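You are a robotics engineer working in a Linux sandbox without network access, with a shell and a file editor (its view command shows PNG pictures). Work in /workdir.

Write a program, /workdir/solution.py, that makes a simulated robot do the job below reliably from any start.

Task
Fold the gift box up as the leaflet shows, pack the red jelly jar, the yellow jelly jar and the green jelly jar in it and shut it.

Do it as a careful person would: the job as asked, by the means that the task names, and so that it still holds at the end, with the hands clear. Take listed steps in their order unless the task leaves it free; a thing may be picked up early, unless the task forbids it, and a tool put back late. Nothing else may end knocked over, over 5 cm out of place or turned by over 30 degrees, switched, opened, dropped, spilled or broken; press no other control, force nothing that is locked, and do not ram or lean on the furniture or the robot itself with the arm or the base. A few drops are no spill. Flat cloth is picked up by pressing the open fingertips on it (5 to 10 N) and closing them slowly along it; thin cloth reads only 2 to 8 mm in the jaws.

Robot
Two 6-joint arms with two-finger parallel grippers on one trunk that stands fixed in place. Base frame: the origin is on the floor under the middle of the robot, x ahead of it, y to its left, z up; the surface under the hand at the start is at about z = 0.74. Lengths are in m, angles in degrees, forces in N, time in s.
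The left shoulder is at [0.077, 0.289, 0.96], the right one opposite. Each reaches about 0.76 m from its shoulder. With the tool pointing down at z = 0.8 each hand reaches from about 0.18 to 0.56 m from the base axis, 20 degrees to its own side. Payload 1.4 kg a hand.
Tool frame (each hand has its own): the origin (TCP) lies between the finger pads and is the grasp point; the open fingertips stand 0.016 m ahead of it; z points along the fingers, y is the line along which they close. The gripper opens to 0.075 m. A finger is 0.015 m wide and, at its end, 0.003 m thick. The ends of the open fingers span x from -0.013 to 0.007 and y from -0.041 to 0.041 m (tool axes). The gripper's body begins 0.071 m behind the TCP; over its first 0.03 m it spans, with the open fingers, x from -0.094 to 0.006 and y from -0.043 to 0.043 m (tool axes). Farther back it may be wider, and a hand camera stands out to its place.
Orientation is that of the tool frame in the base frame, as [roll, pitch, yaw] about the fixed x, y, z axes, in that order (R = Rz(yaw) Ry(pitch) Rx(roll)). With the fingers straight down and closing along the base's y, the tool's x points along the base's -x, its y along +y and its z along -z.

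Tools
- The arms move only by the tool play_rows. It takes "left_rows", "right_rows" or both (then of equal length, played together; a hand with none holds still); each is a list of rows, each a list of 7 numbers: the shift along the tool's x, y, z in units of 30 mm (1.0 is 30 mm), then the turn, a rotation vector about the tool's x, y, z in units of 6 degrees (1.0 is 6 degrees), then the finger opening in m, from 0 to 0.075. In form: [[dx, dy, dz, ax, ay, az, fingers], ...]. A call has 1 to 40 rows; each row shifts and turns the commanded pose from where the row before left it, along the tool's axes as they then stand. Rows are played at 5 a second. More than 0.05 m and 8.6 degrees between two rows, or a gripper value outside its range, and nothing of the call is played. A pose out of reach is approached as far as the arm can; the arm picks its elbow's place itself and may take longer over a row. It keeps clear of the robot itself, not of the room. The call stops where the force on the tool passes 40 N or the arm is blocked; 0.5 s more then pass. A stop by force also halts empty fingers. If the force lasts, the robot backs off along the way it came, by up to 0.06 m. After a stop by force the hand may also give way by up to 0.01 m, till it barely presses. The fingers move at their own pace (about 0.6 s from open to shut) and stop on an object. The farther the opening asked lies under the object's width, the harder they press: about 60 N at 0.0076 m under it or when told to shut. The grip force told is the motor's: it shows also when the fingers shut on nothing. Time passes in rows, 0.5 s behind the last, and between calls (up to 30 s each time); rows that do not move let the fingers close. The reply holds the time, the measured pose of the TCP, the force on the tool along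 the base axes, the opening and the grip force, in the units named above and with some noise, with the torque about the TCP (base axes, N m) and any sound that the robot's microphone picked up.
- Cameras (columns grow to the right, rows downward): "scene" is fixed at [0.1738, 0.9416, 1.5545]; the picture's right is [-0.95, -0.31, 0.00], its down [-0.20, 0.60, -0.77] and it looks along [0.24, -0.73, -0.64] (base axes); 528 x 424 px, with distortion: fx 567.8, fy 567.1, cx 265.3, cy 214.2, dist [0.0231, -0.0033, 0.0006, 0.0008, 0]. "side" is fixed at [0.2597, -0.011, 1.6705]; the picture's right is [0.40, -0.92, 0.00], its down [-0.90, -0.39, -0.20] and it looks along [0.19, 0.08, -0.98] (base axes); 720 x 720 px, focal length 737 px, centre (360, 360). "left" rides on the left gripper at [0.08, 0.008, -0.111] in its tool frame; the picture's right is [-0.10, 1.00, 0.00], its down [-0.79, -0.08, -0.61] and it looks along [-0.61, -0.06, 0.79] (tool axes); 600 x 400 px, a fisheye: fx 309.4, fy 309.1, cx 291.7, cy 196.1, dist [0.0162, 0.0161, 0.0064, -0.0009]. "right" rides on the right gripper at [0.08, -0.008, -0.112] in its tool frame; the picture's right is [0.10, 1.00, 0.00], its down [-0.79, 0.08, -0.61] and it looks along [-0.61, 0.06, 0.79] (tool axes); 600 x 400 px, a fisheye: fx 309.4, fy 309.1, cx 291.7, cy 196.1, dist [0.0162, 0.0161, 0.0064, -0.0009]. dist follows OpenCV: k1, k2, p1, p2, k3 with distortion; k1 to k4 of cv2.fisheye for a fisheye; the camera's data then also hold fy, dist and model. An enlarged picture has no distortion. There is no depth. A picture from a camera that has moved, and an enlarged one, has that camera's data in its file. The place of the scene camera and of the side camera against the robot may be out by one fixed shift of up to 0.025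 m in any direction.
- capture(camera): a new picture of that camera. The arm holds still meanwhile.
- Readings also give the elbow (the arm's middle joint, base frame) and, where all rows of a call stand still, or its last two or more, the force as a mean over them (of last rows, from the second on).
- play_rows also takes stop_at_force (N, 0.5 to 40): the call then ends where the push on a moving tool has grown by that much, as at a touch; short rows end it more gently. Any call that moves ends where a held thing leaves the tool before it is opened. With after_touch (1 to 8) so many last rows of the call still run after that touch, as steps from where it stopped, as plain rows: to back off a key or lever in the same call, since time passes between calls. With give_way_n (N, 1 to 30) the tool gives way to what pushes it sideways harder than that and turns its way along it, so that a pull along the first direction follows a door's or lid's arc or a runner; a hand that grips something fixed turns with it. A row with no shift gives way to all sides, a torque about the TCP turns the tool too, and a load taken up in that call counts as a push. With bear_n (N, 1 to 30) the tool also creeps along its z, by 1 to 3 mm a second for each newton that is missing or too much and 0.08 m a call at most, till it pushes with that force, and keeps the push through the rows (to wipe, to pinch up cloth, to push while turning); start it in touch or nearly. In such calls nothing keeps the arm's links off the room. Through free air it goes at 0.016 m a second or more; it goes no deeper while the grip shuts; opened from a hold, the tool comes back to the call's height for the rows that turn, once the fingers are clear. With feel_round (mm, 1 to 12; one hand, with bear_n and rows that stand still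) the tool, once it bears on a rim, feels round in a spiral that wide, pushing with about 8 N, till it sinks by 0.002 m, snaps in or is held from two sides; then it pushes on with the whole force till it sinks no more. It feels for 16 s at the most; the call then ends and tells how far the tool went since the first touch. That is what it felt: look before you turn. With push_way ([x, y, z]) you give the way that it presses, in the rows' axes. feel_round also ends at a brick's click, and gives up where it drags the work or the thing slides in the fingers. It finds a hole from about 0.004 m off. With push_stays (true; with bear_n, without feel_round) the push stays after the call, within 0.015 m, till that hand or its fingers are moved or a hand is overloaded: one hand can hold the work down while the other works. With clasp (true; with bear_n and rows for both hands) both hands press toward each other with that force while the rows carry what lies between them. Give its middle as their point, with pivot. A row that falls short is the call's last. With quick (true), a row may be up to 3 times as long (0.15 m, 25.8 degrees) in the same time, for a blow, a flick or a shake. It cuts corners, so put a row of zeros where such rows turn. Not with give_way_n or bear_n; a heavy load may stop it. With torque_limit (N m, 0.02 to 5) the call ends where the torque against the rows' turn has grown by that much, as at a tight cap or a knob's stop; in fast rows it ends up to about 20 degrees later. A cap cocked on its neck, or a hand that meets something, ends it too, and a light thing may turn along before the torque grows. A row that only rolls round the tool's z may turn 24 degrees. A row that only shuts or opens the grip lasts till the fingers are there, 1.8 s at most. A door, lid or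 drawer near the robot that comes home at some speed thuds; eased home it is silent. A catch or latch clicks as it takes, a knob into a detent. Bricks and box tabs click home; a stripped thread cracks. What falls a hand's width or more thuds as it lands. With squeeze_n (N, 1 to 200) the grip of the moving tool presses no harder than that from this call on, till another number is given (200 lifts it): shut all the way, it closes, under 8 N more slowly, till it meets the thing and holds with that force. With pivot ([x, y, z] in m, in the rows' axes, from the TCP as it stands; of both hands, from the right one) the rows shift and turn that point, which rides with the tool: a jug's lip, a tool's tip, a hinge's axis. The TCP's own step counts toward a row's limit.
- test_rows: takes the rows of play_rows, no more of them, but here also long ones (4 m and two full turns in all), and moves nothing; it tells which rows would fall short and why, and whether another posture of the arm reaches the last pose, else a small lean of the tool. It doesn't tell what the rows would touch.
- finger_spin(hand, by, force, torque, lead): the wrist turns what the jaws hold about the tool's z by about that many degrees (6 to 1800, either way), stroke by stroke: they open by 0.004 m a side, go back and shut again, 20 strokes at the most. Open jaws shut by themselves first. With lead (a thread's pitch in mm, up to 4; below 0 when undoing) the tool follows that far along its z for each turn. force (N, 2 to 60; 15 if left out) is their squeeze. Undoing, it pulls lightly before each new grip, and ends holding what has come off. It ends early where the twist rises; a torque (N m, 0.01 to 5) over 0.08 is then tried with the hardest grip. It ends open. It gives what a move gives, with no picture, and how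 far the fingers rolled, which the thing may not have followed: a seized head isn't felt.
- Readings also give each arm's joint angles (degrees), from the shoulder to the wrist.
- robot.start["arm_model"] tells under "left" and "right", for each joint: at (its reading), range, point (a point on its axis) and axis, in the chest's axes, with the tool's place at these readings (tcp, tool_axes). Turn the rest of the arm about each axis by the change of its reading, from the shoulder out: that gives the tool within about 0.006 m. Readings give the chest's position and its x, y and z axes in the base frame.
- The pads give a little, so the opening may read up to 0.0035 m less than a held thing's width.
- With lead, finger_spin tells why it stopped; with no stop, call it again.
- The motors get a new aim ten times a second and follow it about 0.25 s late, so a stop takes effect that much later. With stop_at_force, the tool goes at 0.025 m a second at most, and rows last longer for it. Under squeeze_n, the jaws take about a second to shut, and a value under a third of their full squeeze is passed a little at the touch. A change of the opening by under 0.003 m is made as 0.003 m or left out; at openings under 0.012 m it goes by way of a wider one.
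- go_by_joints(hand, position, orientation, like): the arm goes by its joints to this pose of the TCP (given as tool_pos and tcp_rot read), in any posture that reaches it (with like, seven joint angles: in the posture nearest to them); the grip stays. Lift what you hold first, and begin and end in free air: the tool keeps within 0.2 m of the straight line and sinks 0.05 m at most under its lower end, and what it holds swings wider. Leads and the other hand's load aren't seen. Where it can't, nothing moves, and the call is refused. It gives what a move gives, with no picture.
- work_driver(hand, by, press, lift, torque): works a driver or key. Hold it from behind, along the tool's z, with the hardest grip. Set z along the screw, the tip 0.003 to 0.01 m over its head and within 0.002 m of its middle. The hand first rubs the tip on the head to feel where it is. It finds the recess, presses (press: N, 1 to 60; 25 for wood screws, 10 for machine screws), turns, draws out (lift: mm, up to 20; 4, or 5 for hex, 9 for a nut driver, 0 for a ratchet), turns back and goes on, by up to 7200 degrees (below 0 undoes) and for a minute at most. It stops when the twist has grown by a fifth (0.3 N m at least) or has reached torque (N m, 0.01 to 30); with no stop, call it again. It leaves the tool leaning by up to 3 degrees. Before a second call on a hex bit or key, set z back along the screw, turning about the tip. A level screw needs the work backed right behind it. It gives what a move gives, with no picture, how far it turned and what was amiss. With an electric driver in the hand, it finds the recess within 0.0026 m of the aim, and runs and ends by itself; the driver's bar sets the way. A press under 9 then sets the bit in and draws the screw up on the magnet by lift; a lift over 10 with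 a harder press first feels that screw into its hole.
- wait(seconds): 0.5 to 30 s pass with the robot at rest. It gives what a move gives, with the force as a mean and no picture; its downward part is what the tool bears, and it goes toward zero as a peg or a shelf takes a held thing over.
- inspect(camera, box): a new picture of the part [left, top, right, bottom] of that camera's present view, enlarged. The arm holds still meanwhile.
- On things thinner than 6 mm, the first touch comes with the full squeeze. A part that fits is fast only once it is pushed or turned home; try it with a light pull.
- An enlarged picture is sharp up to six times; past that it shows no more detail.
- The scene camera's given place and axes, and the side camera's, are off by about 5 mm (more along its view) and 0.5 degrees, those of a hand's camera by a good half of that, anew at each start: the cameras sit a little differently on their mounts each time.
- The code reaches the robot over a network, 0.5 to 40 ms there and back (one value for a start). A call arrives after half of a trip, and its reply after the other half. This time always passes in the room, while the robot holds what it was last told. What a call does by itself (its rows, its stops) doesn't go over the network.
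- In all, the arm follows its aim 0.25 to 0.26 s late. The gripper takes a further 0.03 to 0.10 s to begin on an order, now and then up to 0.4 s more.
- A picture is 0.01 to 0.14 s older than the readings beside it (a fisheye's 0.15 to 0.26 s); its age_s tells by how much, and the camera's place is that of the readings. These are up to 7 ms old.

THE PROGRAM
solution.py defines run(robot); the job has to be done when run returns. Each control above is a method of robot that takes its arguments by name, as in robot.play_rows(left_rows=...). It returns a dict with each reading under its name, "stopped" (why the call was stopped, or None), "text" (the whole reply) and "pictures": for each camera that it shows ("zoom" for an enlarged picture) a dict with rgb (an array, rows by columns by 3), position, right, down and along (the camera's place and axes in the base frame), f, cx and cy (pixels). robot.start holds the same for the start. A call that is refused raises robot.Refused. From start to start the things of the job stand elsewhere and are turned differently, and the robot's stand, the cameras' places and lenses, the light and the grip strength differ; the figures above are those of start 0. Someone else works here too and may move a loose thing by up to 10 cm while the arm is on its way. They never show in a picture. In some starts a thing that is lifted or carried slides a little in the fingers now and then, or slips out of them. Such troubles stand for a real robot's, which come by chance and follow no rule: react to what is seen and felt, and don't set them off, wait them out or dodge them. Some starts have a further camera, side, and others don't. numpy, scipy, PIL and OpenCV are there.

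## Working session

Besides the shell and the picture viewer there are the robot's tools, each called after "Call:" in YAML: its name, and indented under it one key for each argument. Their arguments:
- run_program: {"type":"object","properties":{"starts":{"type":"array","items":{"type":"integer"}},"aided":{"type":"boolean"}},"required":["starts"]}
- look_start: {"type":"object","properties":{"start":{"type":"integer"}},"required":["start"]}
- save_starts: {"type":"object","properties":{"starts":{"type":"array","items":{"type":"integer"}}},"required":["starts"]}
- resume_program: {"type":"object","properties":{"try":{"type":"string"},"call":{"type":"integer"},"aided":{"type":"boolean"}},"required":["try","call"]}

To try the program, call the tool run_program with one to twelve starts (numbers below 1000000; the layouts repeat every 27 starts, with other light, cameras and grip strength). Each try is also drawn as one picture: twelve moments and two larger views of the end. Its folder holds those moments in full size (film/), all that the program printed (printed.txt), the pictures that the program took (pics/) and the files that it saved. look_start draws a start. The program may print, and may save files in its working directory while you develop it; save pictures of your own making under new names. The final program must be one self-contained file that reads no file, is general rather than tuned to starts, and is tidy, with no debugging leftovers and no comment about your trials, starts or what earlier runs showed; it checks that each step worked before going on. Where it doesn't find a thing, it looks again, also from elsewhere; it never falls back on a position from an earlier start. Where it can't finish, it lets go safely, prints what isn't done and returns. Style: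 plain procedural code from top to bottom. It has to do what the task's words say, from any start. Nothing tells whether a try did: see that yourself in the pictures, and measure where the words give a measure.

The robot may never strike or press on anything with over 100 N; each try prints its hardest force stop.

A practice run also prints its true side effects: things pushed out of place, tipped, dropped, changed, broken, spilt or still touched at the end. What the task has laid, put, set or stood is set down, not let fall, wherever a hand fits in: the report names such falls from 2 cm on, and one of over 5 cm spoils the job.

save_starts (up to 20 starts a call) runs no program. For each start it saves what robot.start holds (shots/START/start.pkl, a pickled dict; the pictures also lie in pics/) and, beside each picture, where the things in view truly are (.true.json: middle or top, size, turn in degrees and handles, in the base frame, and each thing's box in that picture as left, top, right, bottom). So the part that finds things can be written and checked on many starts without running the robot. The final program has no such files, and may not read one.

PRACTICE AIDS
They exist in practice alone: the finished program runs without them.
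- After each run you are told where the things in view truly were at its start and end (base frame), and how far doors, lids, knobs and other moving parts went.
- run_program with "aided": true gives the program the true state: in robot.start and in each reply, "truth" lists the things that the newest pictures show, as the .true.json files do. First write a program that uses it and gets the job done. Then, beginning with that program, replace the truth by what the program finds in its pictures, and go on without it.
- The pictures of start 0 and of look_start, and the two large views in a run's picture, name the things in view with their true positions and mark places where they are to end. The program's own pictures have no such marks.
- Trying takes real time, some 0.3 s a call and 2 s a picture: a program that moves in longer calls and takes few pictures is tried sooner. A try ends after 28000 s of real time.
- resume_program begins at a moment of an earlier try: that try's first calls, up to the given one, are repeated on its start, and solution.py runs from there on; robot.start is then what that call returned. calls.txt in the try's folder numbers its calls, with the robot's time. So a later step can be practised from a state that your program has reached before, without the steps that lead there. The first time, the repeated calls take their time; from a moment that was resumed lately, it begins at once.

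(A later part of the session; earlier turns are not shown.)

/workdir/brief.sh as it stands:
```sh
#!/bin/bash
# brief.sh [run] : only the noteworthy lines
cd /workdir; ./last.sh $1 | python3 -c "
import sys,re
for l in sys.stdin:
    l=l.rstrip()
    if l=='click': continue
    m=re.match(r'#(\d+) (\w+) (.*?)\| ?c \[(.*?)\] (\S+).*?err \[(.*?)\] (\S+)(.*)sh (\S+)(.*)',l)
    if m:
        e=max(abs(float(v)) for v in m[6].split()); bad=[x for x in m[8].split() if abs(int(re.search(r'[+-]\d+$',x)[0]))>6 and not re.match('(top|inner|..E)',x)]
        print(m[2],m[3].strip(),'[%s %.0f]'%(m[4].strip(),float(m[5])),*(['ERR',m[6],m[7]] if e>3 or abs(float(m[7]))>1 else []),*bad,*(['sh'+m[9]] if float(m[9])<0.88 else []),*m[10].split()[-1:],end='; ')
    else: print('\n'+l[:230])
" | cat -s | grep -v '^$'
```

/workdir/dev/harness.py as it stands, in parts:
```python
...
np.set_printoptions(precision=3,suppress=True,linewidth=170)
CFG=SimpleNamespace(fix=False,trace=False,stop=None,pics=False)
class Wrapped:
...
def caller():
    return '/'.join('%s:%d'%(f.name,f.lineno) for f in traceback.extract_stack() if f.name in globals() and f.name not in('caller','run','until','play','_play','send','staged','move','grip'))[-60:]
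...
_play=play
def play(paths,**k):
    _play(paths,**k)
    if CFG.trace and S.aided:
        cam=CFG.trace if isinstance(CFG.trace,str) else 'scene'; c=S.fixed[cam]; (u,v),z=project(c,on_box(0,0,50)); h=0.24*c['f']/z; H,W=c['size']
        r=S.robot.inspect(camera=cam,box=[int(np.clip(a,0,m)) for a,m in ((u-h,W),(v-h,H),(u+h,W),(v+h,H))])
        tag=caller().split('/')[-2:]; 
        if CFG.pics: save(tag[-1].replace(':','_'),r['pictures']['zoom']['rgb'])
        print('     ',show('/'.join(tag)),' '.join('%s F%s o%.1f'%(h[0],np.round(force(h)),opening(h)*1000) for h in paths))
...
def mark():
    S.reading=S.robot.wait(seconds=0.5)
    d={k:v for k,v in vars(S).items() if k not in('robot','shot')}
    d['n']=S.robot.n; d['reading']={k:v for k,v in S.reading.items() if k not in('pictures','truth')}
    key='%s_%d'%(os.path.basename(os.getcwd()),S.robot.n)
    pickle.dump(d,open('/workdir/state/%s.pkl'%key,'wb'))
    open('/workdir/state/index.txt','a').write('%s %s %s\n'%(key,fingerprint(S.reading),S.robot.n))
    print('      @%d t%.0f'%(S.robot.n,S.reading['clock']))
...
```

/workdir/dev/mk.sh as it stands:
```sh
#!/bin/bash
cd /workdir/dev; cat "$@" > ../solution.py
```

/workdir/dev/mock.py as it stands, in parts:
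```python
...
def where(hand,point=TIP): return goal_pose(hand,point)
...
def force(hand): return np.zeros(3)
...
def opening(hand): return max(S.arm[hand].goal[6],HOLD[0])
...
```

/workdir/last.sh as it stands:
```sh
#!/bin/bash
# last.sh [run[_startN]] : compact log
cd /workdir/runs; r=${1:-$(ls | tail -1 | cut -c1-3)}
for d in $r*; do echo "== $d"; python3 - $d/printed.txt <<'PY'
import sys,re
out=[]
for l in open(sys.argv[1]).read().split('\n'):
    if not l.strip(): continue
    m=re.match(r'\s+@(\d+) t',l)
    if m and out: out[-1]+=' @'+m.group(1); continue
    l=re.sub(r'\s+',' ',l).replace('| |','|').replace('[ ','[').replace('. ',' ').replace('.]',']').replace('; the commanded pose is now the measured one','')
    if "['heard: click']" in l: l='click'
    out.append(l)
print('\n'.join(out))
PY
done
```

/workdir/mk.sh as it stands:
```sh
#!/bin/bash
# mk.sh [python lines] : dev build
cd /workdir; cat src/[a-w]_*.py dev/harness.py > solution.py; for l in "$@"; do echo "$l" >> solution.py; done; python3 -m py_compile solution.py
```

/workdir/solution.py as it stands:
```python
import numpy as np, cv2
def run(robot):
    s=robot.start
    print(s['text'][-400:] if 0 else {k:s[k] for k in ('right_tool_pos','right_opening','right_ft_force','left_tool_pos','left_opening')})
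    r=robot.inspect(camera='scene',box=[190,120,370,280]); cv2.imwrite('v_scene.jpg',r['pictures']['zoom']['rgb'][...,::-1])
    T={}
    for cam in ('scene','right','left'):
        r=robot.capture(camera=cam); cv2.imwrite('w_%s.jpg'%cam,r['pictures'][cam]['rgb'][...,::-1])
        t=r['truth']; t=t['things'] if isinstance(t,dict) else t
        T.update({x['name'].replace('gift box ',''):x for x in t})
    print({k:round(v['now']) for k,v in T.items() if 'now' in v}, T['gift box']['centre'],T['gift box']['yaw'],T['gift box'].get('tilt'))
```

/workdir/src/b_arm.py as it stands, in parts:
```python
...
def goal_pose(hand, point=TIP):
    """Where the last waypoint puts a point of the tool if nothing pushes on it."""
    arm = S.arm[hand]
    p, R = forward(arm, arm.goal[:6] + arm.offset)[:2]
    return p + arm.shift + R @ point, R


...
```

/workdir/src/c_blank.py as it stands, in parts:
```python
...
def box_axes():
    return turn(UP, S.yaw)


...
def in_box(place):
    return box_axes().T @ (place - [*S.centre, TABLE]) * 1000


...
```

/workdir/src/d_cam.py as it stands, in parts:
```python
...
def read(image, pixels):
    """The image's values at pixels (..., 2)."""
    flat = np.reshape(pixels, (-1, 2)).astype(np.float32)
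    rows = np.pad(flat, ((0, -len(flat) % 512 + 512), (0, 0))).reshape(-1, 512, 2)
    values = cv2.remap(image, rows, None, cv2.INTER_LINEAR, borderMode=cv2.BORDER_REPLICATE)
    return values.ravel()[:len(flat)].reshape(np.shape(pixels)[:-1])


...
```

Call:
resume_program:
  try: "094_start6"
  call: 402
  aided: true

```text
start 6: the program ran to its end; ended at 738 s after 4 calls; force stops 0; side effects: gift front is still touched; gift right side is still touched; gift right inner is still touched; gift right dust is still touched; picture: runs/098_start6/film.png
truly, at the start (base frame, m): gift box middle [0.412, 0.061, 0.741], turned -83.0 degrees; red jelly jar middle [0.427, -0.188, 0.761], turned 118.0 degrees; gift box inside top [0.416, 0.061, 0.742], turned -83.0 degrees; yellow jelly jar middle [0.366, -0.116, 0.761], turned 71.0 degrees; green jelly jar middle [0.601, -0.216, 0.761], turned -92.0 degrees; gift box front wall middle [0.333, 0.05, 0.741], turned to -0.0 degrees (shut 90.0, open 0.0); gift box left front ear middle [0.32, 0.16, 0.741], turned to -0.0 degrees (shut 90.0, open 0.0); gift box right inner wall middle [0.436, -0.12, 0.741], turned to -0.0 degrees (shut 90.0, open 0.0); gift box left outer wall middle [0.397, 0.179, 0.741], turned to 0.0 degrees (shut 90.0, open 0.0); gift box right wall top middle [0.432, -0.09, 0.741], turned to -0.0 degrees (shut 90.0, open 0.0); gift box left wall top middle [0.393, 0.211, 0.741], turned to -0.0 degrees (shut 90.0, open 0.0); gift box right front ear middle [0.349, -0.059, 0.741], turned to -0.0 degrees (shut 90.0, open 0.0); gift box right outer wall middle [0.428, -0.058, 0.741], turned to 0.0 degrees (shut 90.0, open 0.0); gift box left inner wall middle [0.389,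 0.241, 0.741], turned to -0.0 degrees (shut 90.0, open 0.0); gift box back wall middle [0.492, 0.071, 0.741], turned to 0.0 degrees (shut 90.0, open 0.0); gift box left back ear middle [0.476, 0.18, 0.741], turned to -0.0 degrees (shut 90.0, open 0.0)
truly, at the end (base frame, m): gift box middle [0.427, 0.044, 0.741], turned -86.0 degrees; red jelly jar middle [0.511, -0.185, 0.761], turned 115.0 degrees; gift box inside top [0.431, 0.044, 0.742], turned -86.0 degrees; yellow jelly jar middle [0.587, -0.118, 0.761], turned 44.0 degrees; green jelly jar middle [0.572, -0.182, 0.761], turned -88.0 degrees; gift box right front ear middle [0.404, -0.046, 0.77], turned to 89.5 degrees (shut 90.0, open 0.0); gift box right wall top middle [0.434, -0.044, 0.8], turned to 84.4 degrees (shut 90.0, open 0.0); gift box right inner wall middle [0.433, -0.036, 0.772], turned to 84.5 degrees (shut 90.0, open 0.0); gift box right outer wall middle [0.434, -0.047, 0.771], turned to 90.0 degrees (shut 90.0, open 0.0); gift box left front ear middle [0.391, 0.13, 0.77], turned to 89.4 degrees (shut 90.0, open 0.0); gift box left wall top middle [0.421, 0.133, 0.799], turned to 90.3 degrees (shut 90.0, open 0.0); gift box left inner wall middle [0.421, 0.13, 0.771], turned to 88.9 degrees (shut 90.0, open 0.0); gift box left outer wall middle [0.421, 0.135, 0.771], turned to 89.5 degrees (shut 90.0, open 0.0); gift box right back ear middle [0.466, -0.042, 0.771], turned to 89.5 degrees (shut 90.0, open 0.0); gift box front wall middle [0.376, 0.04, 0.77], turned to 88.3 degrees (shut 90.0, open 0.0); gift box left back ear middle [0.453, 0.135, 0.771], turned to 89.4 degrees (shut 90.0, open 0.0)
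truly, parts that move: gift box front wall turns from 90 (shut) to 0 (open) degrees: -0 at the start, -0 to 146.3 on the way, 88.3 at the end; gift box left front ear turns from 90 (shut) to 0 (open) degrees: -0 at the start, -19.5 to 166.4 on the way, 89.4 at the end; gift box right inner wall turns from 90 (shut) to 0 (open) degrees: -0 at the start, -0 to 84.5 on the way, 84.5 at the end; gift box left outer wall turns from 90 (shut) to 0 (open) degrees: 0 at the start, -0.2 to 90.2 on the way, 89.5 at the end; gift box right wall top turns from 90 (shut) to 0 (open) degrees: -0 at the start, -0 to 92.6 on the way, 84.4 at the end; gift box left wall top turns from 90 (shut) to 0 (open) degrees: -0 at the start, -0 to 100 on the way, 90.3 at the end; gift box right front ear turns from 90 (shut) to 0 (open) degrees: -0 at the start, -19.5 to 164.5 on the way, 89.5 at the end; gift box right outer wall turns from 90 (shut) to 0 (open) degrees: 0 at the start, -1.9 to 90 on the way, 90 at the end
{'right_tool_pos': [0.3992, -0.044, 0.7849], 'right_opening': 0.0119, 'right_ft_force': [-5.9, 1.1, 15.0], 'left_tool_pos': [0.3696, 0.1077, 0.7915], 'left_opening': 0.0016}
{'right front ear': 90, 'right wall top': 84, 'right inner wall': 84, 'right outer wall': 90, 'left front ear': 89, 'left wall top': 90, 'left inner wall': 89, 'left outer wall': 90, 'right back ear': 90, 'front wall': 88, 'left back ear': 89} [0.427, 0.044, 0.741] -86.0 0
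```

Call:
resume_program:
  try: "094_start7"
  call: 418
  aided: true

```text
start 7: the program ran to its end; ended at 783 s after 4 calls; force stops 1, the hardest at 40 N; side effects: gift front is still touched; gift right front ear is still touched; picture: runs/099_start7/film.png
truly, at the start (base frame, m): gift box middle [0.503, 0.073, 0.741], turned 0.0 degrees; red jelly jar middle [0.437, -0.158, 0.761], turned -177.0 degrees; gift box inside top [0.503, 0.077, 0.742], turned 0.0 degrees; yellow jelly jar middle [0.372, -0.193, 0.761], turned -75.0 degrees; green jelly jar middle [0.565, -0.156, 0.761], turned 11.0 degrees; gift box left inner wall middle [0.321, 0.073, 0.741], turned to -0.0 degrees (shut 90.0, open 0.0); gift box left wall top middle [0.352, 0.073, 0.741], turned to -0.0 degrees (shut 90.0, open 0.0); gift box left outer wall middle [0.383, 0.073, 0.741], turned to 0.0 degrees (shut 90.0, open 0.0); gift box left back ear middle [0.393, 0.151, 0.741], turned to -0.0 degrees (shut 90.0, open 0.0); gift box left front ear middle [0.392, -0.005, 0.741], turned to -0.0 degrees (shut 90.0, open 0.0); gift box left lid wing middle [0.4, 0.233, 0.741], turned to -0.0 degrees (shut 90.0, open 0.0); gift box front wall middle [0.503, -0.007, 0.741], turned to -0.0 degrees (shut 90.0, open 0.0); gift box back wall middle [0.503, 0.153, 0.741], turned to 0.0 degrees (shut 90.0, open 0.0); gift box lid middle [0.504, 0.232, 0.741], turned to -0.0 degrees (shut 90.0, open 0.0); gift box tuck flap middle [0.504, 0.307, 0.741], turned to 0.0 degrees (shut 90.0, open 0.0); gift box right front ear middle [0.614, -0.006, 0.741], turned to -0.0 degrees (shut 90.0, open 0.0)
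truly, at the end (base frame, m): gift box middle [0.428, 0.039, 0.742], turned -90.0 degrees; red jelly jar middle [0.517, -0.189, 0.761], turned 176.0 degrees; gift box inside top [0.432, 0.039, 0.743], turned -90.0 degrees; yellow jelly jar middle [0.595, -0.119, 0.761], turned -91.0 degrees; green jelly jar middle [0.583, -0.189, 0.761], turned 7.0 degrees; gift box right front ear middle [0.399, -0.05, 0.769], turned to 89.6 degrees (shut 90.0, open 0.0); gift box left front ear middle [0.4, 0.127, 0.769], turned to 89.4 degrees (shut 90.0, open 0.0); gift box right outer wall middle [0.428, -0.081, 0.742], turned to 2.7 degrees (shut 90.0, open 0.0); gift box left wall top middle [0.429, 0.127, 0.8], turned to 91.4 degrees (shut 90.0, open 0.0); gift box left inner wall middle [0.429, 0.124, 0.772], turned to 87.9 degrees (shut 90.0, open 0.0); gift box left outer wall middle [0.429, 0.13, 0.771], turned to 89.5 degrees (shut 90.0, open 0.0); gift box right back ear middle [0.458, -0.052, 0.769], turned to 85.5 degrees (shut 90.0, open 0.0); gift box front wall middle [0.377, 0.039, 0.77], turned to 89.7 degrees (shut 90.0, open 0.0); gift box right wall top middle [0.428, -0.112, 0.745], turned to 23.8 degrees (shut 90.0, open 0.0); gift box left back ear middle [0.458, 0.127, 0.77], turned to 89.4 degrees (shut 90.0, open 0.0); gift box right inner wall middle [0.428, -0.14, 0.758], turned to -1.2 degrees (shut 90.0, open 0.0)
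truly, parts that move: gift box left inner wall turns from 90 (shut) to 0 (open) degrees: -0 at the start, -0.1 to 105.4 on the way, 87.9 at the end; gift box left wall top turns from 90 (shut) to 0 (open) degrees: -0 at the start, -0 to 98.4 on the way, 91.4 at the end; gift box left outer wall turns from 90 (shut) to 0 (open) degrees: 0 at the start, 0 to 90 on the way, 89.5 at the end; gift box left back ear turns from 90 (shut) to 0 (open) degrees: -0 at the start, -11 to 172 on the way, 89.4 at the end; gift box left front ear turns from 90 (shut) to 0 (open) degrees: -0 at the start, -17 to 167.7 on the way, 89.4 at the end; gift box left lid wing turns from 90 (shut) to 0 (open) degrees: -0 at the start, -0 to 4.9 on the way, 1.3 at the end; gift box front wall turns from 90 (shut) to 0 (open) degrees: -0 at the start, -0 to 145.5 on the way, 89.7 at the end; gift box back wall turns from 90 (shut) to 0 (open) degrees: 0 at the start, -0.4 to 146 on the way, 88.2 at the end
{'right_tool_pos': [0.3957, -0.0468, 0.7749], 'right_opening': 0.0016, 'right_ft_force': [0.5, 3.1, -0.1], 'left_tool_pos': [0.3759, 0.1053, 0.7975], 'left_opening': 0.0016}
{'right front ear': 90, 'left front ear': 89, 'right outer wall': 3, 'left wall top': 91, 'left inner wall': 88, 'left outer wall': 90, 'right back ear': 86, 'front wall': 90, 'right wall top': 24, 'left back ear': 89, 'right inner wall': -1} [0.428, 0.039, 0.742] -90.0 0
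```

```bash
cd /workdir && grep -n "S.fixed\|S.cal\b\|S.true\|S.stage" src/*.py | head; for s in 1 6 7 10; do echo "== $s"; ./brief.sh 095_start$s | grep -v -E "jar (red|green|yellow) 0.03 seen \[|^(left|right) True|^#1 cal|^cpu|^fr=.*inner-|held thing|^      [a-z]|^ *@|heard: click" | tr '\n' ' ' | cut -c1-1800; echo; done
```

```text
== 1
== 095_start1 gauge [0.8 -0.5] -0.18 @66 #2 jar red 0.25 seen [0.509 -0.115 0.759] true [0.525 -0.104 0.761] err [-16 -11.4] 0 touch [-0.5 0.3] -> [-0.3 0.2] 1.02 touch [-3.6 -2.1] -> [-1.1 0.4] 0.91 #8 jar red 0.04 seen None true [0.525 -0.104 0.761] err None 0 lay_out  [389 116 -95] @142; shift_blank  [391 90 -94] @156; turn_blank  [406 62 -49] @172; turn_blank  [434 47 -6] @188; turn_blank  [434 47 -1] @205; shift_blank  [422 41 -1] @217;   ! 222 raise_walls:1736/prepare_walls:1729/crimp:1134 ['stopped in row 1 (left hand): the force on the tool passed its limit at 40 N (the readings are from after the stop)'] Trying again, as a move was cut short (stopped in row 1 (left hand): the force on the tool passed its limit at 40 N (the readings are from after the stop)). take_stock  [422 39 -1] @234; crimp tuck=8 [422 37 -1] @249; crimp tuck=18 [422 35 -2] @263; crimp fr=6 [425 42 -2] @277; crimp fr=16 [427 44 -2] @291; raise_back bk=87 tuck=15 [428 39 -0] @317; raise_front fr=87 frE-=-8 [428 40 -0] @341; place_box frE+=-8 [423 35 -90] @355; fold_ears frE+=79 bkE+=11 [415 43 -89] @378; fold_ears bk=73 bkE+=87 [414 43 -89] @396; fold_ears bk=69 frE-=88 bkE-=90 [415 42 -89] @419; straighten_back bk=88 [415 42 -89] @435; roll_side fr=90 outer-=90 top-=89 inner-=90 [420 40 -89] @462;   roll_side:1323/hold_front:1236 | c [420 40] -89.3 l F[0 0 -0] o40.0  hold_front:1237/hover:328 | c [420 40] -89.3 l F[0 1 0] o40.0  hold_front:1237/hover:329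 | c [420 40] -89.3 l F[0 0 0] o40.0  roll_side:1323/hold_front:1238 | c [420 40] -89.3 l F[-1 1 1] o40.0  roll_side:1323/hold_front:1239 | c [422 40] -89.4 l F[0 0 1] o1.5  roll_side:1951/roll_side:1345 | c [423 45] -89.0 TILT 3 l F[1 -1 -1] o1.5  roll_side:1346/hover:328 outer+=14 | c [423 45] -88.5 TILT 3 r F[1 -1 0] o0.0  roll_side:1346/h

== 6
== 095_start6 gauge [3.4 1.2] 0.02 @66 touch [-1.8 -2.4] -> [0 -0.2] 0.96 touch [-4 -3.1] -> [-0.8 0.1] 0.95 #8 jar green 0.04 seen [0.61 -0.218 0.757] true [0.604 -0.215 0.761] err [5.4 -3.3] 0 lay_out  [426 60 -82] @149; shift_blank  [395 76 -84] @160; turn_blank  [421 49 -34] @177; shift_blank  [399 47 -35] @191; turn_blank  [417 39 -3] @209; crimp tuck=4 [417 40 -3] @224; crimp tuck=16 [417 39 -3] @239; crimp fr=12 [418 45 -4] @253; raise_back bk=86 [418 32 -2] @278; raise_front fr=88 frE-=-10 [418 33 -3] @302; place_box bk=83 frE+=-10 [420 38 -90] @316; fold_ears bk=85 tuck=14 frE+=86 bkE+=9 wing+=4 [418 43 -89] @339; fold_ears bk=75 frE+=67 bkE+=76 [420 48 -88] @357; fold_ears frE+=91 [418 48 -88] @375; place_box  [423 37 -89] @389; fold_ears bk=69 frE-=88 bkE-=86 [422 37 -90] @412; straighten_back bk=86 [418 38 -89] @428; roll_side fr=91 bkE-=89 outer-=90 top-=94 inner-=86 [421 36 -90] @455;   roll_side:1323/hold_front:1236 bk=88 | c [421 36] -89.7 l F[0 0 0] o40.2  hold_front:1237/hover:328 | c [421 37] -89.7 l F[1 -0 0] o40.2  hold_front:1237/hover:329 | c [421 37] -89.7 l F[-1 2 1] o40.2  roll_side:1323/hold_front:1238 | c [421 37] -89.7 l F[-0 -0 1] o40.2  roll_side:1323/hold_front:1239 | c [421 36] -89.7 l F[-0 0 0] o1.6  roll_side:1951/roll_side:1345 | c [422 42] -89.0 TILT 3 l F[2 0 -0] o1.6  roll_side:1346/hover:328 | c [423 42] -88.4 TILT 3 r F[0 1 2] o0.0  roll_side:1346/hover:329 | c [423 42] -88.4 TILT 3 r F[-0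 1 1] o0.0  roll_side:1951/roll_side:1347 | c [423 46] -88.4 TILT 2 r F[1 -2 -1] o0.0  roll_side:1951/roll_side:1348 outer+=7 top+=7 inner+=6 | c [422 41] -89.1 r F[2 -1 -1] o0.0 l F[-0 3 3] o1.6  roll_side:1951/roll_side:1349 outer+=85 | c [422 40] -88.9 r F[-1 -1 0] o0.0  roll_side:1951/roll_side:1350 bkE+=89 outer+=89 top+=101 inner+=63 | c [

== 7
== 095_start7 gauge [-1.6 4.7] 0.31 @66 #4 jar yellow 0.25 seen [0.558 -0.154 0.762] true [0.372 -0.189 0.761] err [186.3 34.6] 0 #5 jar yellow 0.25 seen None true [0.372 -0.189 0.761] err None 0 touch [0.7 1.5] -> [-0.2 0.3] 1.10 touch [-3 -3.1] -> [-0.4 -0 ] 0.87 lay_out  [512 78 0] @150; shift_blank  [436 47 -3] @162; shift_blank  [424 41 -3] @177; crimp tuck=16 [423 44 -3] @191; crimp fr=5 [425 51 -4] @205; crimp fr=16 [427 60 -4] @219; shift_blank  [419 41 -5] @233; raise_back bk=85 [419 30 -5] @259; raise_front fr=87 frE+=-9 frE-=-9 [419 30 -5] @283; place_box bk=82 [425 41 -91] @297; fold_ears bk=85 frE+=86 bkE+=10 wing+=3 [422 45 -90] @320; fold_ears bk=73 frE+=79 bkE+=85 [422 46 -90] @338; fold_ears bk=66 frE-=87 bkE-=90 [423 47 -90] @361; straighten_back bk=86 [421 47 -89] @377; roll_side fr=90 frE-=89 outer-=90 top-=89 inner-=90 [423 46 -89] @404;   roll_side:1323/hold_front:1236 | c [423 46] -89.3 l F[-2 -1 -0] o39.7  hold_front:1237/hover:328 | c [423 46] -89.4 l F[0 0 1] o39.7  hold_front:1237/hover:329 | c [423 46] -89.4 l F[0 1 1] o39.7  roll_side:1323/hold_front:1238 | c [423 46] -89.4 l F[-0 -0 1] o39.7  roll_side:1323/hold_front:1239 bk=88 | c [425 45] -89.9 l F[0 0 1] o1.6  roll_side:1951/roll_side:1345 | c [426 52] -89.1 TILT 3 l F[1 1 -0] o1.6  roll_side:1346/hover:328 | c [427 51] -88.6 TILT 3 r F[1 0 1] o0.0  roll_side:1346/hover:329 | c [427 51] -88.6 TILT 3 r F[-0 -0 0] o0.0  roll_side:1951/roll_side:1347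 | c [427 54] -88.5 TILT 3 r F[-1 -2 0] o0.0  roll_side:1951/roll_side:1348 outer+=7 top+=6 inner+=6 | c [426 50] -89.0 r F[1 -2 -1] o0.0 l F[-1 3 2] o1.6  roll_side:1951/roll_side:1349 frE+=89 outer+=78 top+=22 | c [429 49] -88.8 r F[-1 -1 1] o0.0  roll_side:1951/roll_side:1350 bkE+=89 outer+=89 top+=101 inner+=63 | c [429 47] -88.8 r F[-0 3 4

== 10
== 095_start10 gauge [0.3 -2.3] -0.19 @66 touch [-0.8 -0.6] -> [-0.2 0.1] 0.87 touch [-2.9 -3.5] -> [-0.3 -0.4] 0.88 lay_out  [511 92 -130] @137; shift_blank  [407 111 -128] @150; turn_blank  [392 80 -85] @169; turn_blank  [397 52 -46] @198; turn_blank  [427 43 -4] @216; crimp tuck=4 [427 45 -4] @231; crimp tuck=13 [426 46 -5] @246; crimp fr=11 [429 53 -5] @260; shift_blank  [421 44 -5] @272; turn_blank fr=7 [425 44 1] @289; raise_back bk=86 tuck=15 [426 42 2] @314; raise_front fr=86 frE-=-3 [425 44 1] @339; place_box frE+=-3 [420 39 -90] @353; fold_ears frE+=86 bkE+=14 wing+=4 [417 41 -90] @376; fold_ears bk=73 frE+=81 bkE+=86 wing+=7 [415 41 -90] wing+-7 @394; fold_ears frE-=88 bkE-=86 [415 42 -89] wing+-7 @417; straighten_back bk=87 [414 42 -89] wing+-7 @433; place_box bk=85 [422 35 -90] wing+-7 @447; roll_side fr=90 bk=88 bkE-=89 outer-=90 top-=95 inner-=84 [425 34 -90] @474;   roll_side:1323/hold_front:1236 | c [425 34] -90.5 l F[-1 0 0] o40.1  hold_front:1237/hover:328 | c [425 34] -90.5 l F[-0 -0 2] o40.1  hold_front:1237/hover:329 | c [425 34] -90.5 l F[-0 0 0] o40.1  roll_side:1323/hold_front:1238 | c [425 34] -90.5 l F[-1 -1 0] o40.1  roll_side:1323/hold_front:1239 | c [423 34] -91.4 l F[-1 -0 1] o1.4  roll_side:1951/roll_side:1345 | c [424 39] -90.6 TILT 3 l F[1 -0 -1] o1.4  roll_side:1346/hover:328 | c [425 38] -90.3 TILT 3 r F[-0 0 1] o0.0  roll_side:1346/hover:329 | c [425 38] -90.3 TILT 3 r F[-1 0 1] o0.0  roll_side:1951/roll_side:1347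 lid=4 | c [424 42] -90.2 TILT 2 r F[1 -2 0] o0.0  roll_side:1951/roll_side:1348 outer+=6 top+=6 inner+=6 | c [424 38] -90.5 r F[0 -2 -0] o0.0 l F[0 4 5] o1.7  roll_side:1951/roll_side:1349 lid=-1 frE+=89 outer+=84 top+=9 | c [426 37] -90.2 r F[-1 -0 0] o0.0  roll_side:1951/roll_side:1350 bkE+=89 outer+=89 top+=101 inner+=63
```

```bash
cd /workdir && cat src/f_track.py src/g_cal.py
```

```text
# ---------------------------------------------------------------- seeing the box
def make_edges(step=5.0):
    """Points along all edges and creases (panel, x, y, direction), and the lines that bound each panel."""
    points, fences = [], []
    for index, (_, crease, axis, outline) in enumerate(PANELS.values()):
        corners, fence = np.array(outline), []
        for a, b in zip(corners, np.roll(corners, -1, 0)):
            length = np.linalg.norm(b - a)
            along = (b - a) / length
            out = along[::-1] * [1, -1]
            out *= np.sign(out @ (a - corners.mean(0)))
            fence.append([*out, out @ a + 0.7])
            if crease is None or abs(((a + b) / 2 - crease) @ np.abs(axis[::-1])) > 1:
                count = max(1, round(length / step))
                points += [[index, *(a + (b - a) * (i + 0.5) / count), *along] for i in range(count)]
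        fences.append(np.array(fence))
    return np.array(points), fences


EDGES, FENCES = make_edges()


def box_frames(centre, yaw, angles):
    """The axes and origins (m, robot's frame) of all panels."""
    axes, origins = map(np.array, zip(*panel_frames(angles).values()))
    return turn(UP, yaw) @ axes, origins @ turn(UP, yaw).T / 1000 + [*centre, TABLE]


def edge_points(frames, edges):
    axes, origins = (f[edges[:, 0].astype(int)] for f in frames)
    return origins + (axes[:, :, 0] * edges[:, 1:2] + axes[:, :, 1] * edges[:, 2:3]) / 1000


def first_hit(frames, eye, points):
    """For the rays from the eye through the points: the first panel met (-1: none) and at what share of the way."""
    panel, share = np.full(len(points), -1), np.full(len(points), np.inf)
    for index, (axes, origin, fence) in enumerate(zip(*frames, FENCES)):
        start, rays = (eye - origin) @ axes * 1000, (points - eye) @ axes * 1000
        way = -start[2] / (rays[:, 2] + 1e-9)
        hit = (fence[:, :2] @ (start[:2] + way[:, None] * rays[:, :2]).T < fence[:, 2:]).all(0) & (way > 0) & (way < share)
        panel[hit], share[hit] = index, way[hit]
    return panel, share


def visible_edges(view, frames, edges=EDGES):
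    """The edge points that a view shows, their tangents, and on which side the card is (0: on both)."""
    eye, points, normals = view["position"], edge_points(frames, edges), frames[0][:, :, 2]
    axes = frames[0][edges[:, 0].astype(int)]
    tangents = axes[:, :, 0] * edges[:, 3:4] + axes[:, :, 1] * edges[:, 4:5]
    panel, share = first_hit(frames, eye, points)
    aside = np.cross(points - eye, tangents)
    size = np.linalg.norm(aside, axis=1)
    keep = (share > 1) | (np.abs(((points - frames[1][panel]) * normals[panel]).sum(1)) < 0.0013)
    keep &= size > 0.3 * np.linalg.norm(points - eye, axis=1)
    edges, points, tangents, aside = edges[keep], points[keep], tangents[keep], aside[keep] / size[keep, None]
    (a, b), shares = np.reshape(first_hit(frames, eye, np.vstack([points + 0.0025 * aside, points - 0.0025 * aside])), (2, 2, -1))
    a, b = a.astype(int), b.astype(int)
    sides = (a >= 0) * 1.0 - (b >= 0)
    apart = np.abs(((frames[1][a] - frames[1][b]) * normals[a]).sum(1)) > 0.008
    keep = (sides != 0) | (a >= 0) & (apart | (np.abs((normals[a] * normals[b]).sum(1)) < 0.87))
    return edges[keep], tangents[keep], sides[keep]


def search_pose(views, half_x, half_y, swing):
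    """Put the box where its outline stands out best, within a rectangle and a turn of where it is thought to be."""
    step = max(0.004, max(half_x, half_y) / 16)
    shifts, best = grid(half_x, half_y, step), (-np.inf,)
    for yaw in S.yaw + np.linspace(-swing, swing, 1 + 2 * round(swing / (500 * step))):
        frames, score = box_frames(S.centre, yaw, S.angle), 0
        for view in views:
            edges, tangents, sides = visible_edges(view, frames, EDGES[::3])
            rim = sides != 0
            width = max(2, round(step * view["f"] / np.linalg.norm(view["position"] - on_box(0, 0))))
            score += contrast(view, "card", edge_points(frames, edges[rim]), tangents[rim], sides[rim], shifts, width)
        best = max(best, (score.max(), yaw, score.argmax()))
    S.centre, S.yaw = S.centre + shifts[best[2], :2], wrap(best[1])
    if step > 0.006:
        search_pose(views, 1.5 * step, 1.5 * step, 750 * step)


def fit_box(views, folds=()):
    """Refine the box's place and the named crease angles."""
    def frames_at(x):
        return box_frames(S.centre + x[:2], S.yaw + x[2], {**S.angle, **{n: S.angle[n] + a for n, a in zip(folds, x[3:])}})

    def edges_at(x):
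        found = [(view, *visible_edges(view, frames_at(x))) for view in views]
        return [(view, lambda x, e=edges: edge_points(frames_at(x), e), *rest) for view, edges, *rest in found]

    x = snap(edges_at, np.r_[0.006, 0.006, 3, [4] * len(folds)])[0]
    S.centre, S.yaw = S.centre + x[:2], wrap(S.yaw + x[2])
    S.angle.update({n: S.angle[n] + a for n, a in zip(folds, x[3:])})


def support(views, angles):
    """For each edge point in view of the box with these crease angles: how well it is borne out, if it is on the
    outline, and its weight, which it shares with the points that crowd it in the picture."""
    frames, found, rim, weight = box_frames(S.centre, S.yaw, angles), [], [], []
    for view in views:
        edges, tangents, sides = visible_edges(view, frames)
        pixels, normals, seen = across(view, edge_points(frames, edges), tangents)
        offsets, strength = evidence(view, "card", pixels[seen], normals[seen], sides[seen], 4)
        found.append((strength * np.exp(-(offsets / 4) ** 2)).max(1))
        rim.append(sides[seen] != 0)
        weight.append(1 / np.exp(-cdist(pixels[seen], pixels[seen], "sqeuclidean") / 30).sum(1))
    return np.concatenate(found), np.concatenate(rim), np.concatenate(weight)


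def agreement(views, angles):
    found, rim, weight = support(views, angles)
    return weight @ (found - np.where(rim, 0.45, 0.25))


def outline_share(views):
    """The share of the box's outline that the views bear out."""
    found, rim, _ = support(views, S.angle)
    return (found[rim] > 0.35).sum() / max(rim.sum(), 100)


def track(views, shift, swing, folds):
    """Find the box in the views. folds gives for each crease that may have changed (expected, lowest, highest)."""
    S.angle.update({name: expected for name, (expected, _, _) in folds.items()})
    search_pose(views, shift, shift, swing)
    fit_box(views)
    for name in (n for n in PANELS if n in folds):
        expected, lowest, highest = folds[name]
        S.angle[name] = max(np.arange(lowest, highest + 1, 3.0),
                            key=lambda a: agreement(views, {**S.angle, name: a}) - min(abs(a - expected) / 25, 1))
    fit_box(views, list(folds))
    return outline_share(views)


def nearby(*names, by=12):
    return {n: (S.angle[n], S.angle[n] - by, S.angle[n] + by) for n in names}


def box_state():
    return S.centre, S.yaw, dict(S.angle)


def set_box(state):
    S.centre, S.yaw = state[:2]
    S.angle.update(state[2])


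def locate(views, shift, swing, folds):
    """Find the box where a step should have left it, or else wherever and however it is; gives the share seen."""
    before, results = box_state(), []
    loose = {**nearby(*(n for n in ("front", "back", "lid", "tuck") if S.angle["back"] > 20), by=24), **folds}
    between = [{n: (S.angle[n] + t * (a - S.angle[n]), low, high) for n, (a, low, high) in loose.items()}
               for t in (1, 0.5, 0)]
    for search in [(shift, swing, folds)] + [(0.12, 45, guess) for guess in between] + [(0.25, 180, loose)]:
        set_box(before)
        results.append((track(views, *search), box_state()))
        if results[-1][0] > 0.85:
            break
    share, state = max(results, key=lambda result: result[0])
    set_box(state if share > 0.4 else before)
    return share


def watch(toward=60):
    """Take both hands out to where their cameras see the box from either side."""
    target = np.array([*np.clip(on_box(0, 25)[:2], [0.38, -0.05], [0.48, 0.15]), TABLE + 0.04])
    play({h: [aloft(h), viewpoint(h, target, -SIDE[h] * toward, 25, 0.4, WIDE)] for h in HANDS},
         step=0.04, hold=SETTLE, squeeze_n=200)
    views = [wrist_view(h) for h in HANDS]
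    park(*HANDS)
    return views


def look(shift=0.015, swing=6, folds={}):
    """See where the box is and how it is folded; if it isn't made out, look again from elsewhere."""
    for toward in (60, 40, 80):
        if locate(watch(toward), shift, swing, folds) > 0.65:
            return
    raise Trouble("the box cannot be made out")

# ---------------------------------------------------------------- calibrating the arms on the flat blank
CALIBRATION_SPREAD = np.r_[0.02, 0.01, 0.01, 0.05, 0.05, 0.05, [0.04] * 3, [0.004] * 3, [0.005] * 3]


def align_camera(view, shift, swing):
    """Place a camera by the flat blank; gives the view so placed, that pose's precision and the share of outline seen."""
    centre, yaw = S.centre, S.yaw
    search_pose([view], shift, shift, swing)
    back = turn(UP, yaw - S.yaw)
    view = placed(view, [*centre, 0] + back @ (view["position"] - [*S.centre, 0]), back @ camera_axes(view))
    S.centre, S.yaw = centre, yaw
    eye, frames = view["position"], box_frames(centre, yaw, {})
    edges, tangents, sides = visible_edges(view, frames)
    points = edge_points(frames, edges)

    def points_at(x):
        return eye + (points - eye - x[:3]) @ rotmat(x[3:])

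    x, precision, _ = snap(lambda x: [(view, points_at, tangents, sides)], np.repeat([0.01, 0.05], 3),
                           reach=20, play_px=0.01)
    view = nudged(view, x)
    return view, precision, outline_share([view])


def survey_poses(hand, count):
    """Varied reachable poses from which the wrist camera sees the flat blank, in an order of short ways."""
    arm, side, poses = S.arm[hand], SIDE[hand], []
    rng = np.random.default_rng(1)
    for _ in range(3000):
        toward = rng.uniform(-180, 180) if len(poses) % 2 else -side * rng.uniform(0, 100)
        R = lean(toward, rng.uniform(0, 50), -side * rng.uniform(-40, 110))
        sight = R @ [-0.45, 0, 0.89]
        p = on_box(rng.uniform(-100, 100), rng.uniform(-60, 100)) - sight * rng.uniform(0.22, 0.34) - R @ LENS
        ends = np.vstack([p, p + BULK @ R.T])
        if ends[:, 2].min() < 0.85 or sight[2] > -0.6 or ends[:, 0].min() < 0.22 or ends[:, 0].max() > 0.6 \
                or side * p[1] < -0.15 or not reaches(hand, p, R, TCP):
            continue
        q = solve(arm, p, R, TCP)
        if q[2] > 1.5 * LEAST_BEND:
            poses.append(q)
        if len(poses) == count:
            break
    ordered = [arm.goal[:6]]
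    while poses:
        ordered.append(poses.pop(int(np.argmin([np.abs(q - ordered[-1]).max() for q in poses]))))
    return ordered[1:]


def fit_arm(arm, touches=()):
    """Set the joint offsets, base shift and camera mount that explain the arm's sightings and touches; gives the misfit."""
    def misfit(x):
        out = []
        for view, weight in arm.sightings:
            p, R = wrist_camera(arm, view["q"], view["seat"], x[:6], x[6:9], x[9:])
            out.append(weight @ np.r_[p - view["position"], rotvec(R @ camera_axes(view).T)])
        for q, point, height in touches:
            p, R = forward(arm, q + x[:6])[:2]
            out.append([((p + x[6:9] + R @ point)[2] - height) / 0.0006])
        return np.concatenate(out + [x / CALIBRATION_SPREAD])

    fit = least_squares(misfit, np.r_[arm.offset, arm.shift, arm.mount], x_scale=CALIBRATION_SPREAD,
                        loss="soft_l1", f_scale=2.0, ftol=1e-4)
    arm.offset, arm.shift, arm.mount = fit.x[:6], fit.x[6:9], fit.x[9:]
    return np.percentile(np.sqrt(np.mean(fit.fun[:6 * len(arm.sightings)].reshape(-1, 6) ** 2, 1)), 80)


def calibrate(hand):
    """Look at the blank from many poses and learn where this arm truly is; False if the pictures don't agree."""
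    arm, misfit, misses = S.arm[hand], np.inf, 0
    arm.sightings = []
    for q in survey_poses(hand, 14):
        play({hand: [np.r_[q, 0.0]]}, step=0.04, hold=SETTLE)
        learn_sag(hand, 0.3)
        view, precision, share = align_camera(wrist_view(hand), *((0.06, 8) if len(arm.sightings) < 3 else (0.02, 3)))
        if share > 0.8:
            cover = np.linalg.inv(precision) + np.diag(np.repeat([0.0007, 0.0025], 3) ** 2)
            pose = {key: view[key] for key in ("position", "right", "down", "along", "q", "seat")}
            arm.sightings.append((pose, np.linalg.cholesky(np.linalg.inv(cover)).T))
            misfit = fit_arm(arm)
        misses += share <= 0.8
        if misses > 4:
            break
    park(hand)
    return misses <= 4 and misfit < 2


def touch_table(hand, place, R):
    """Lower the fingertips on to a place; gives the joint angles, the point that touches and its true height, or None."""
    point = corner(R, -UP)
    hover({hand: (place + 0.008 * UP, R, point)})
    free, touch = force(hand)[2], None
    for depth in np.arange(-0.006, 0.025, 0.004):
        play({hand: [aim(hand, place - depth * UP, R, point=point)]}, step=0.005, hold=2)
        if force(hand)[2] - free > 6 and where(hand, point)[0][2] > place[2] - depth + 0.002:
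            touch = link_angles(hand), point, place[2]
            break
    play({hand: [via(hand, place + height * UP, R, point=point) for height in (0.01, 0.05)]}, step=0.015)
    return touch


def feel_table(hand):
    """Pictures tell a hand's height less well than the rest, so feel for it at a place that is clear of the jars."""
    def merit(place):
        return min(0.13, *(apart(place, jar) for jar in S.jars.values())) - 0.2 * apart(place, middle)

    middle = np.array([0.42, 0.04 * SIDE[hand], TABLE])
    place = max((p for p in middle + grid(0.03, 0.15, 0.015) if abs(off_blank(p)) > 0.015), key=merit)
    place[2] += CARD / 1000 * (off_blank(place) < 0)
    toward = bearing(place - S.arm[hand].point[0])
    play({hand: [aloft(hand, place)]}, step=0.04)
    touches = [touch_table(hand, place, lean(toward, tilt, toward)) for tilt in (18, 38)]
    fit_arm(S.arm[hand], [touch for touch in touches if touch])
    park(hand)


def find_blank(view):
    """Search the whole table in one view for the flat blank; tells whether it is found."""
    S.centre, S.yaw = np.array([0.43, 0.08]), 0
    search_pose([view], 0.22, 0.3, 180)
    fit_box([view])
    return align_camera(view, 0.04, 4)[2] > 0.7


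def table_views():
    """Views of the whole table, each from another place."""
    yield develop(S.robot.start["pictures"]["scene"])
    for y in (0.08, 0.2, -0.05):
        for hand in HANDS:
            view = look_at(hand, np.array([0.44, y, TABLE]), 0.4)
            park(hand)
            yield view


def calibrate_both():
    """Calibrate both arms on the blank; their cameras must then agree on where it lies."""
    if not all(calibrate(hand) for hand in HANDS):
        return False
    drift = np.mean([S.arm[h].shift for h in HANDS], 0) * [1, 1, 0]
    S.centre = S.centre - drift[:2]
    for arm in S.arm.values():
        arm.shift = arm.shift - drift
        for pose, _ in arm.sightings:
            pose["position"] = pose["position"] - drift
    return locate(watch(), 0.015, 6, {}) > 0.8


def get_bearings():
    """Find the blank and learn from it where the arms truly are."""
    S.angle = dict.fromkeys(PANELS, 0.0)
    for view in table_views():
        try:
            if find_blank(view) and calibrate_both():
                return
        except Trouble as trouble:
            print("Trying again, as %s." % trouble)
            park(*HANDS)
        for arm in S.arm.values():
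            arm.offset, arm.shift, arm.mount = np.zeros(6), np.zeros(3), np.zeros(6)
    raise Trouble("the flat box was not found")
```

```bash
cd /workdir && python3 - <<'EOF'
p='dev/harness.py'; s=open(p).read()
s=s.replace("    S.reading=S.robot.wait(seconds=0.5)\n    d={k:v","    d={k:v")
s=s.replace("""    _play(paths,**k)
    if CFG.trace and S.aided:""","""    _play(paths,**k)
    if CFG.log:
        print('     ',S.robot.n,caller().split('/')[-1],' '.join('%s %s lag%s F%s o%.1f'%(h[0],np.round(in_box(where(h)[0])),np.round((where(h)[0]-goal_pose(h)[0])@box_axes()*1000),np.round(force(h)),opening(h)*1000) for h in paths))
    if CFG.trace and S.aided:""")
s=s.replace("CFG=SimpleNamespace(fix=False,","CFG=SimpleNamespace(log=False,fix=False,")
open(p,'w').write(s)
EOF
cat > /tmp/x.py <<'EOF'
_roll=roll_side
def roll_side(hand):
    CFG.log=(hand=='right'); 
    try: _roll(hand)
    finally: CFG.log=False
    if hand=='right': print(' '*2100); raise SystemExit
EOF
./mk.sh "$(cat /tmp/x.py)"
```

```text
(no output)
```

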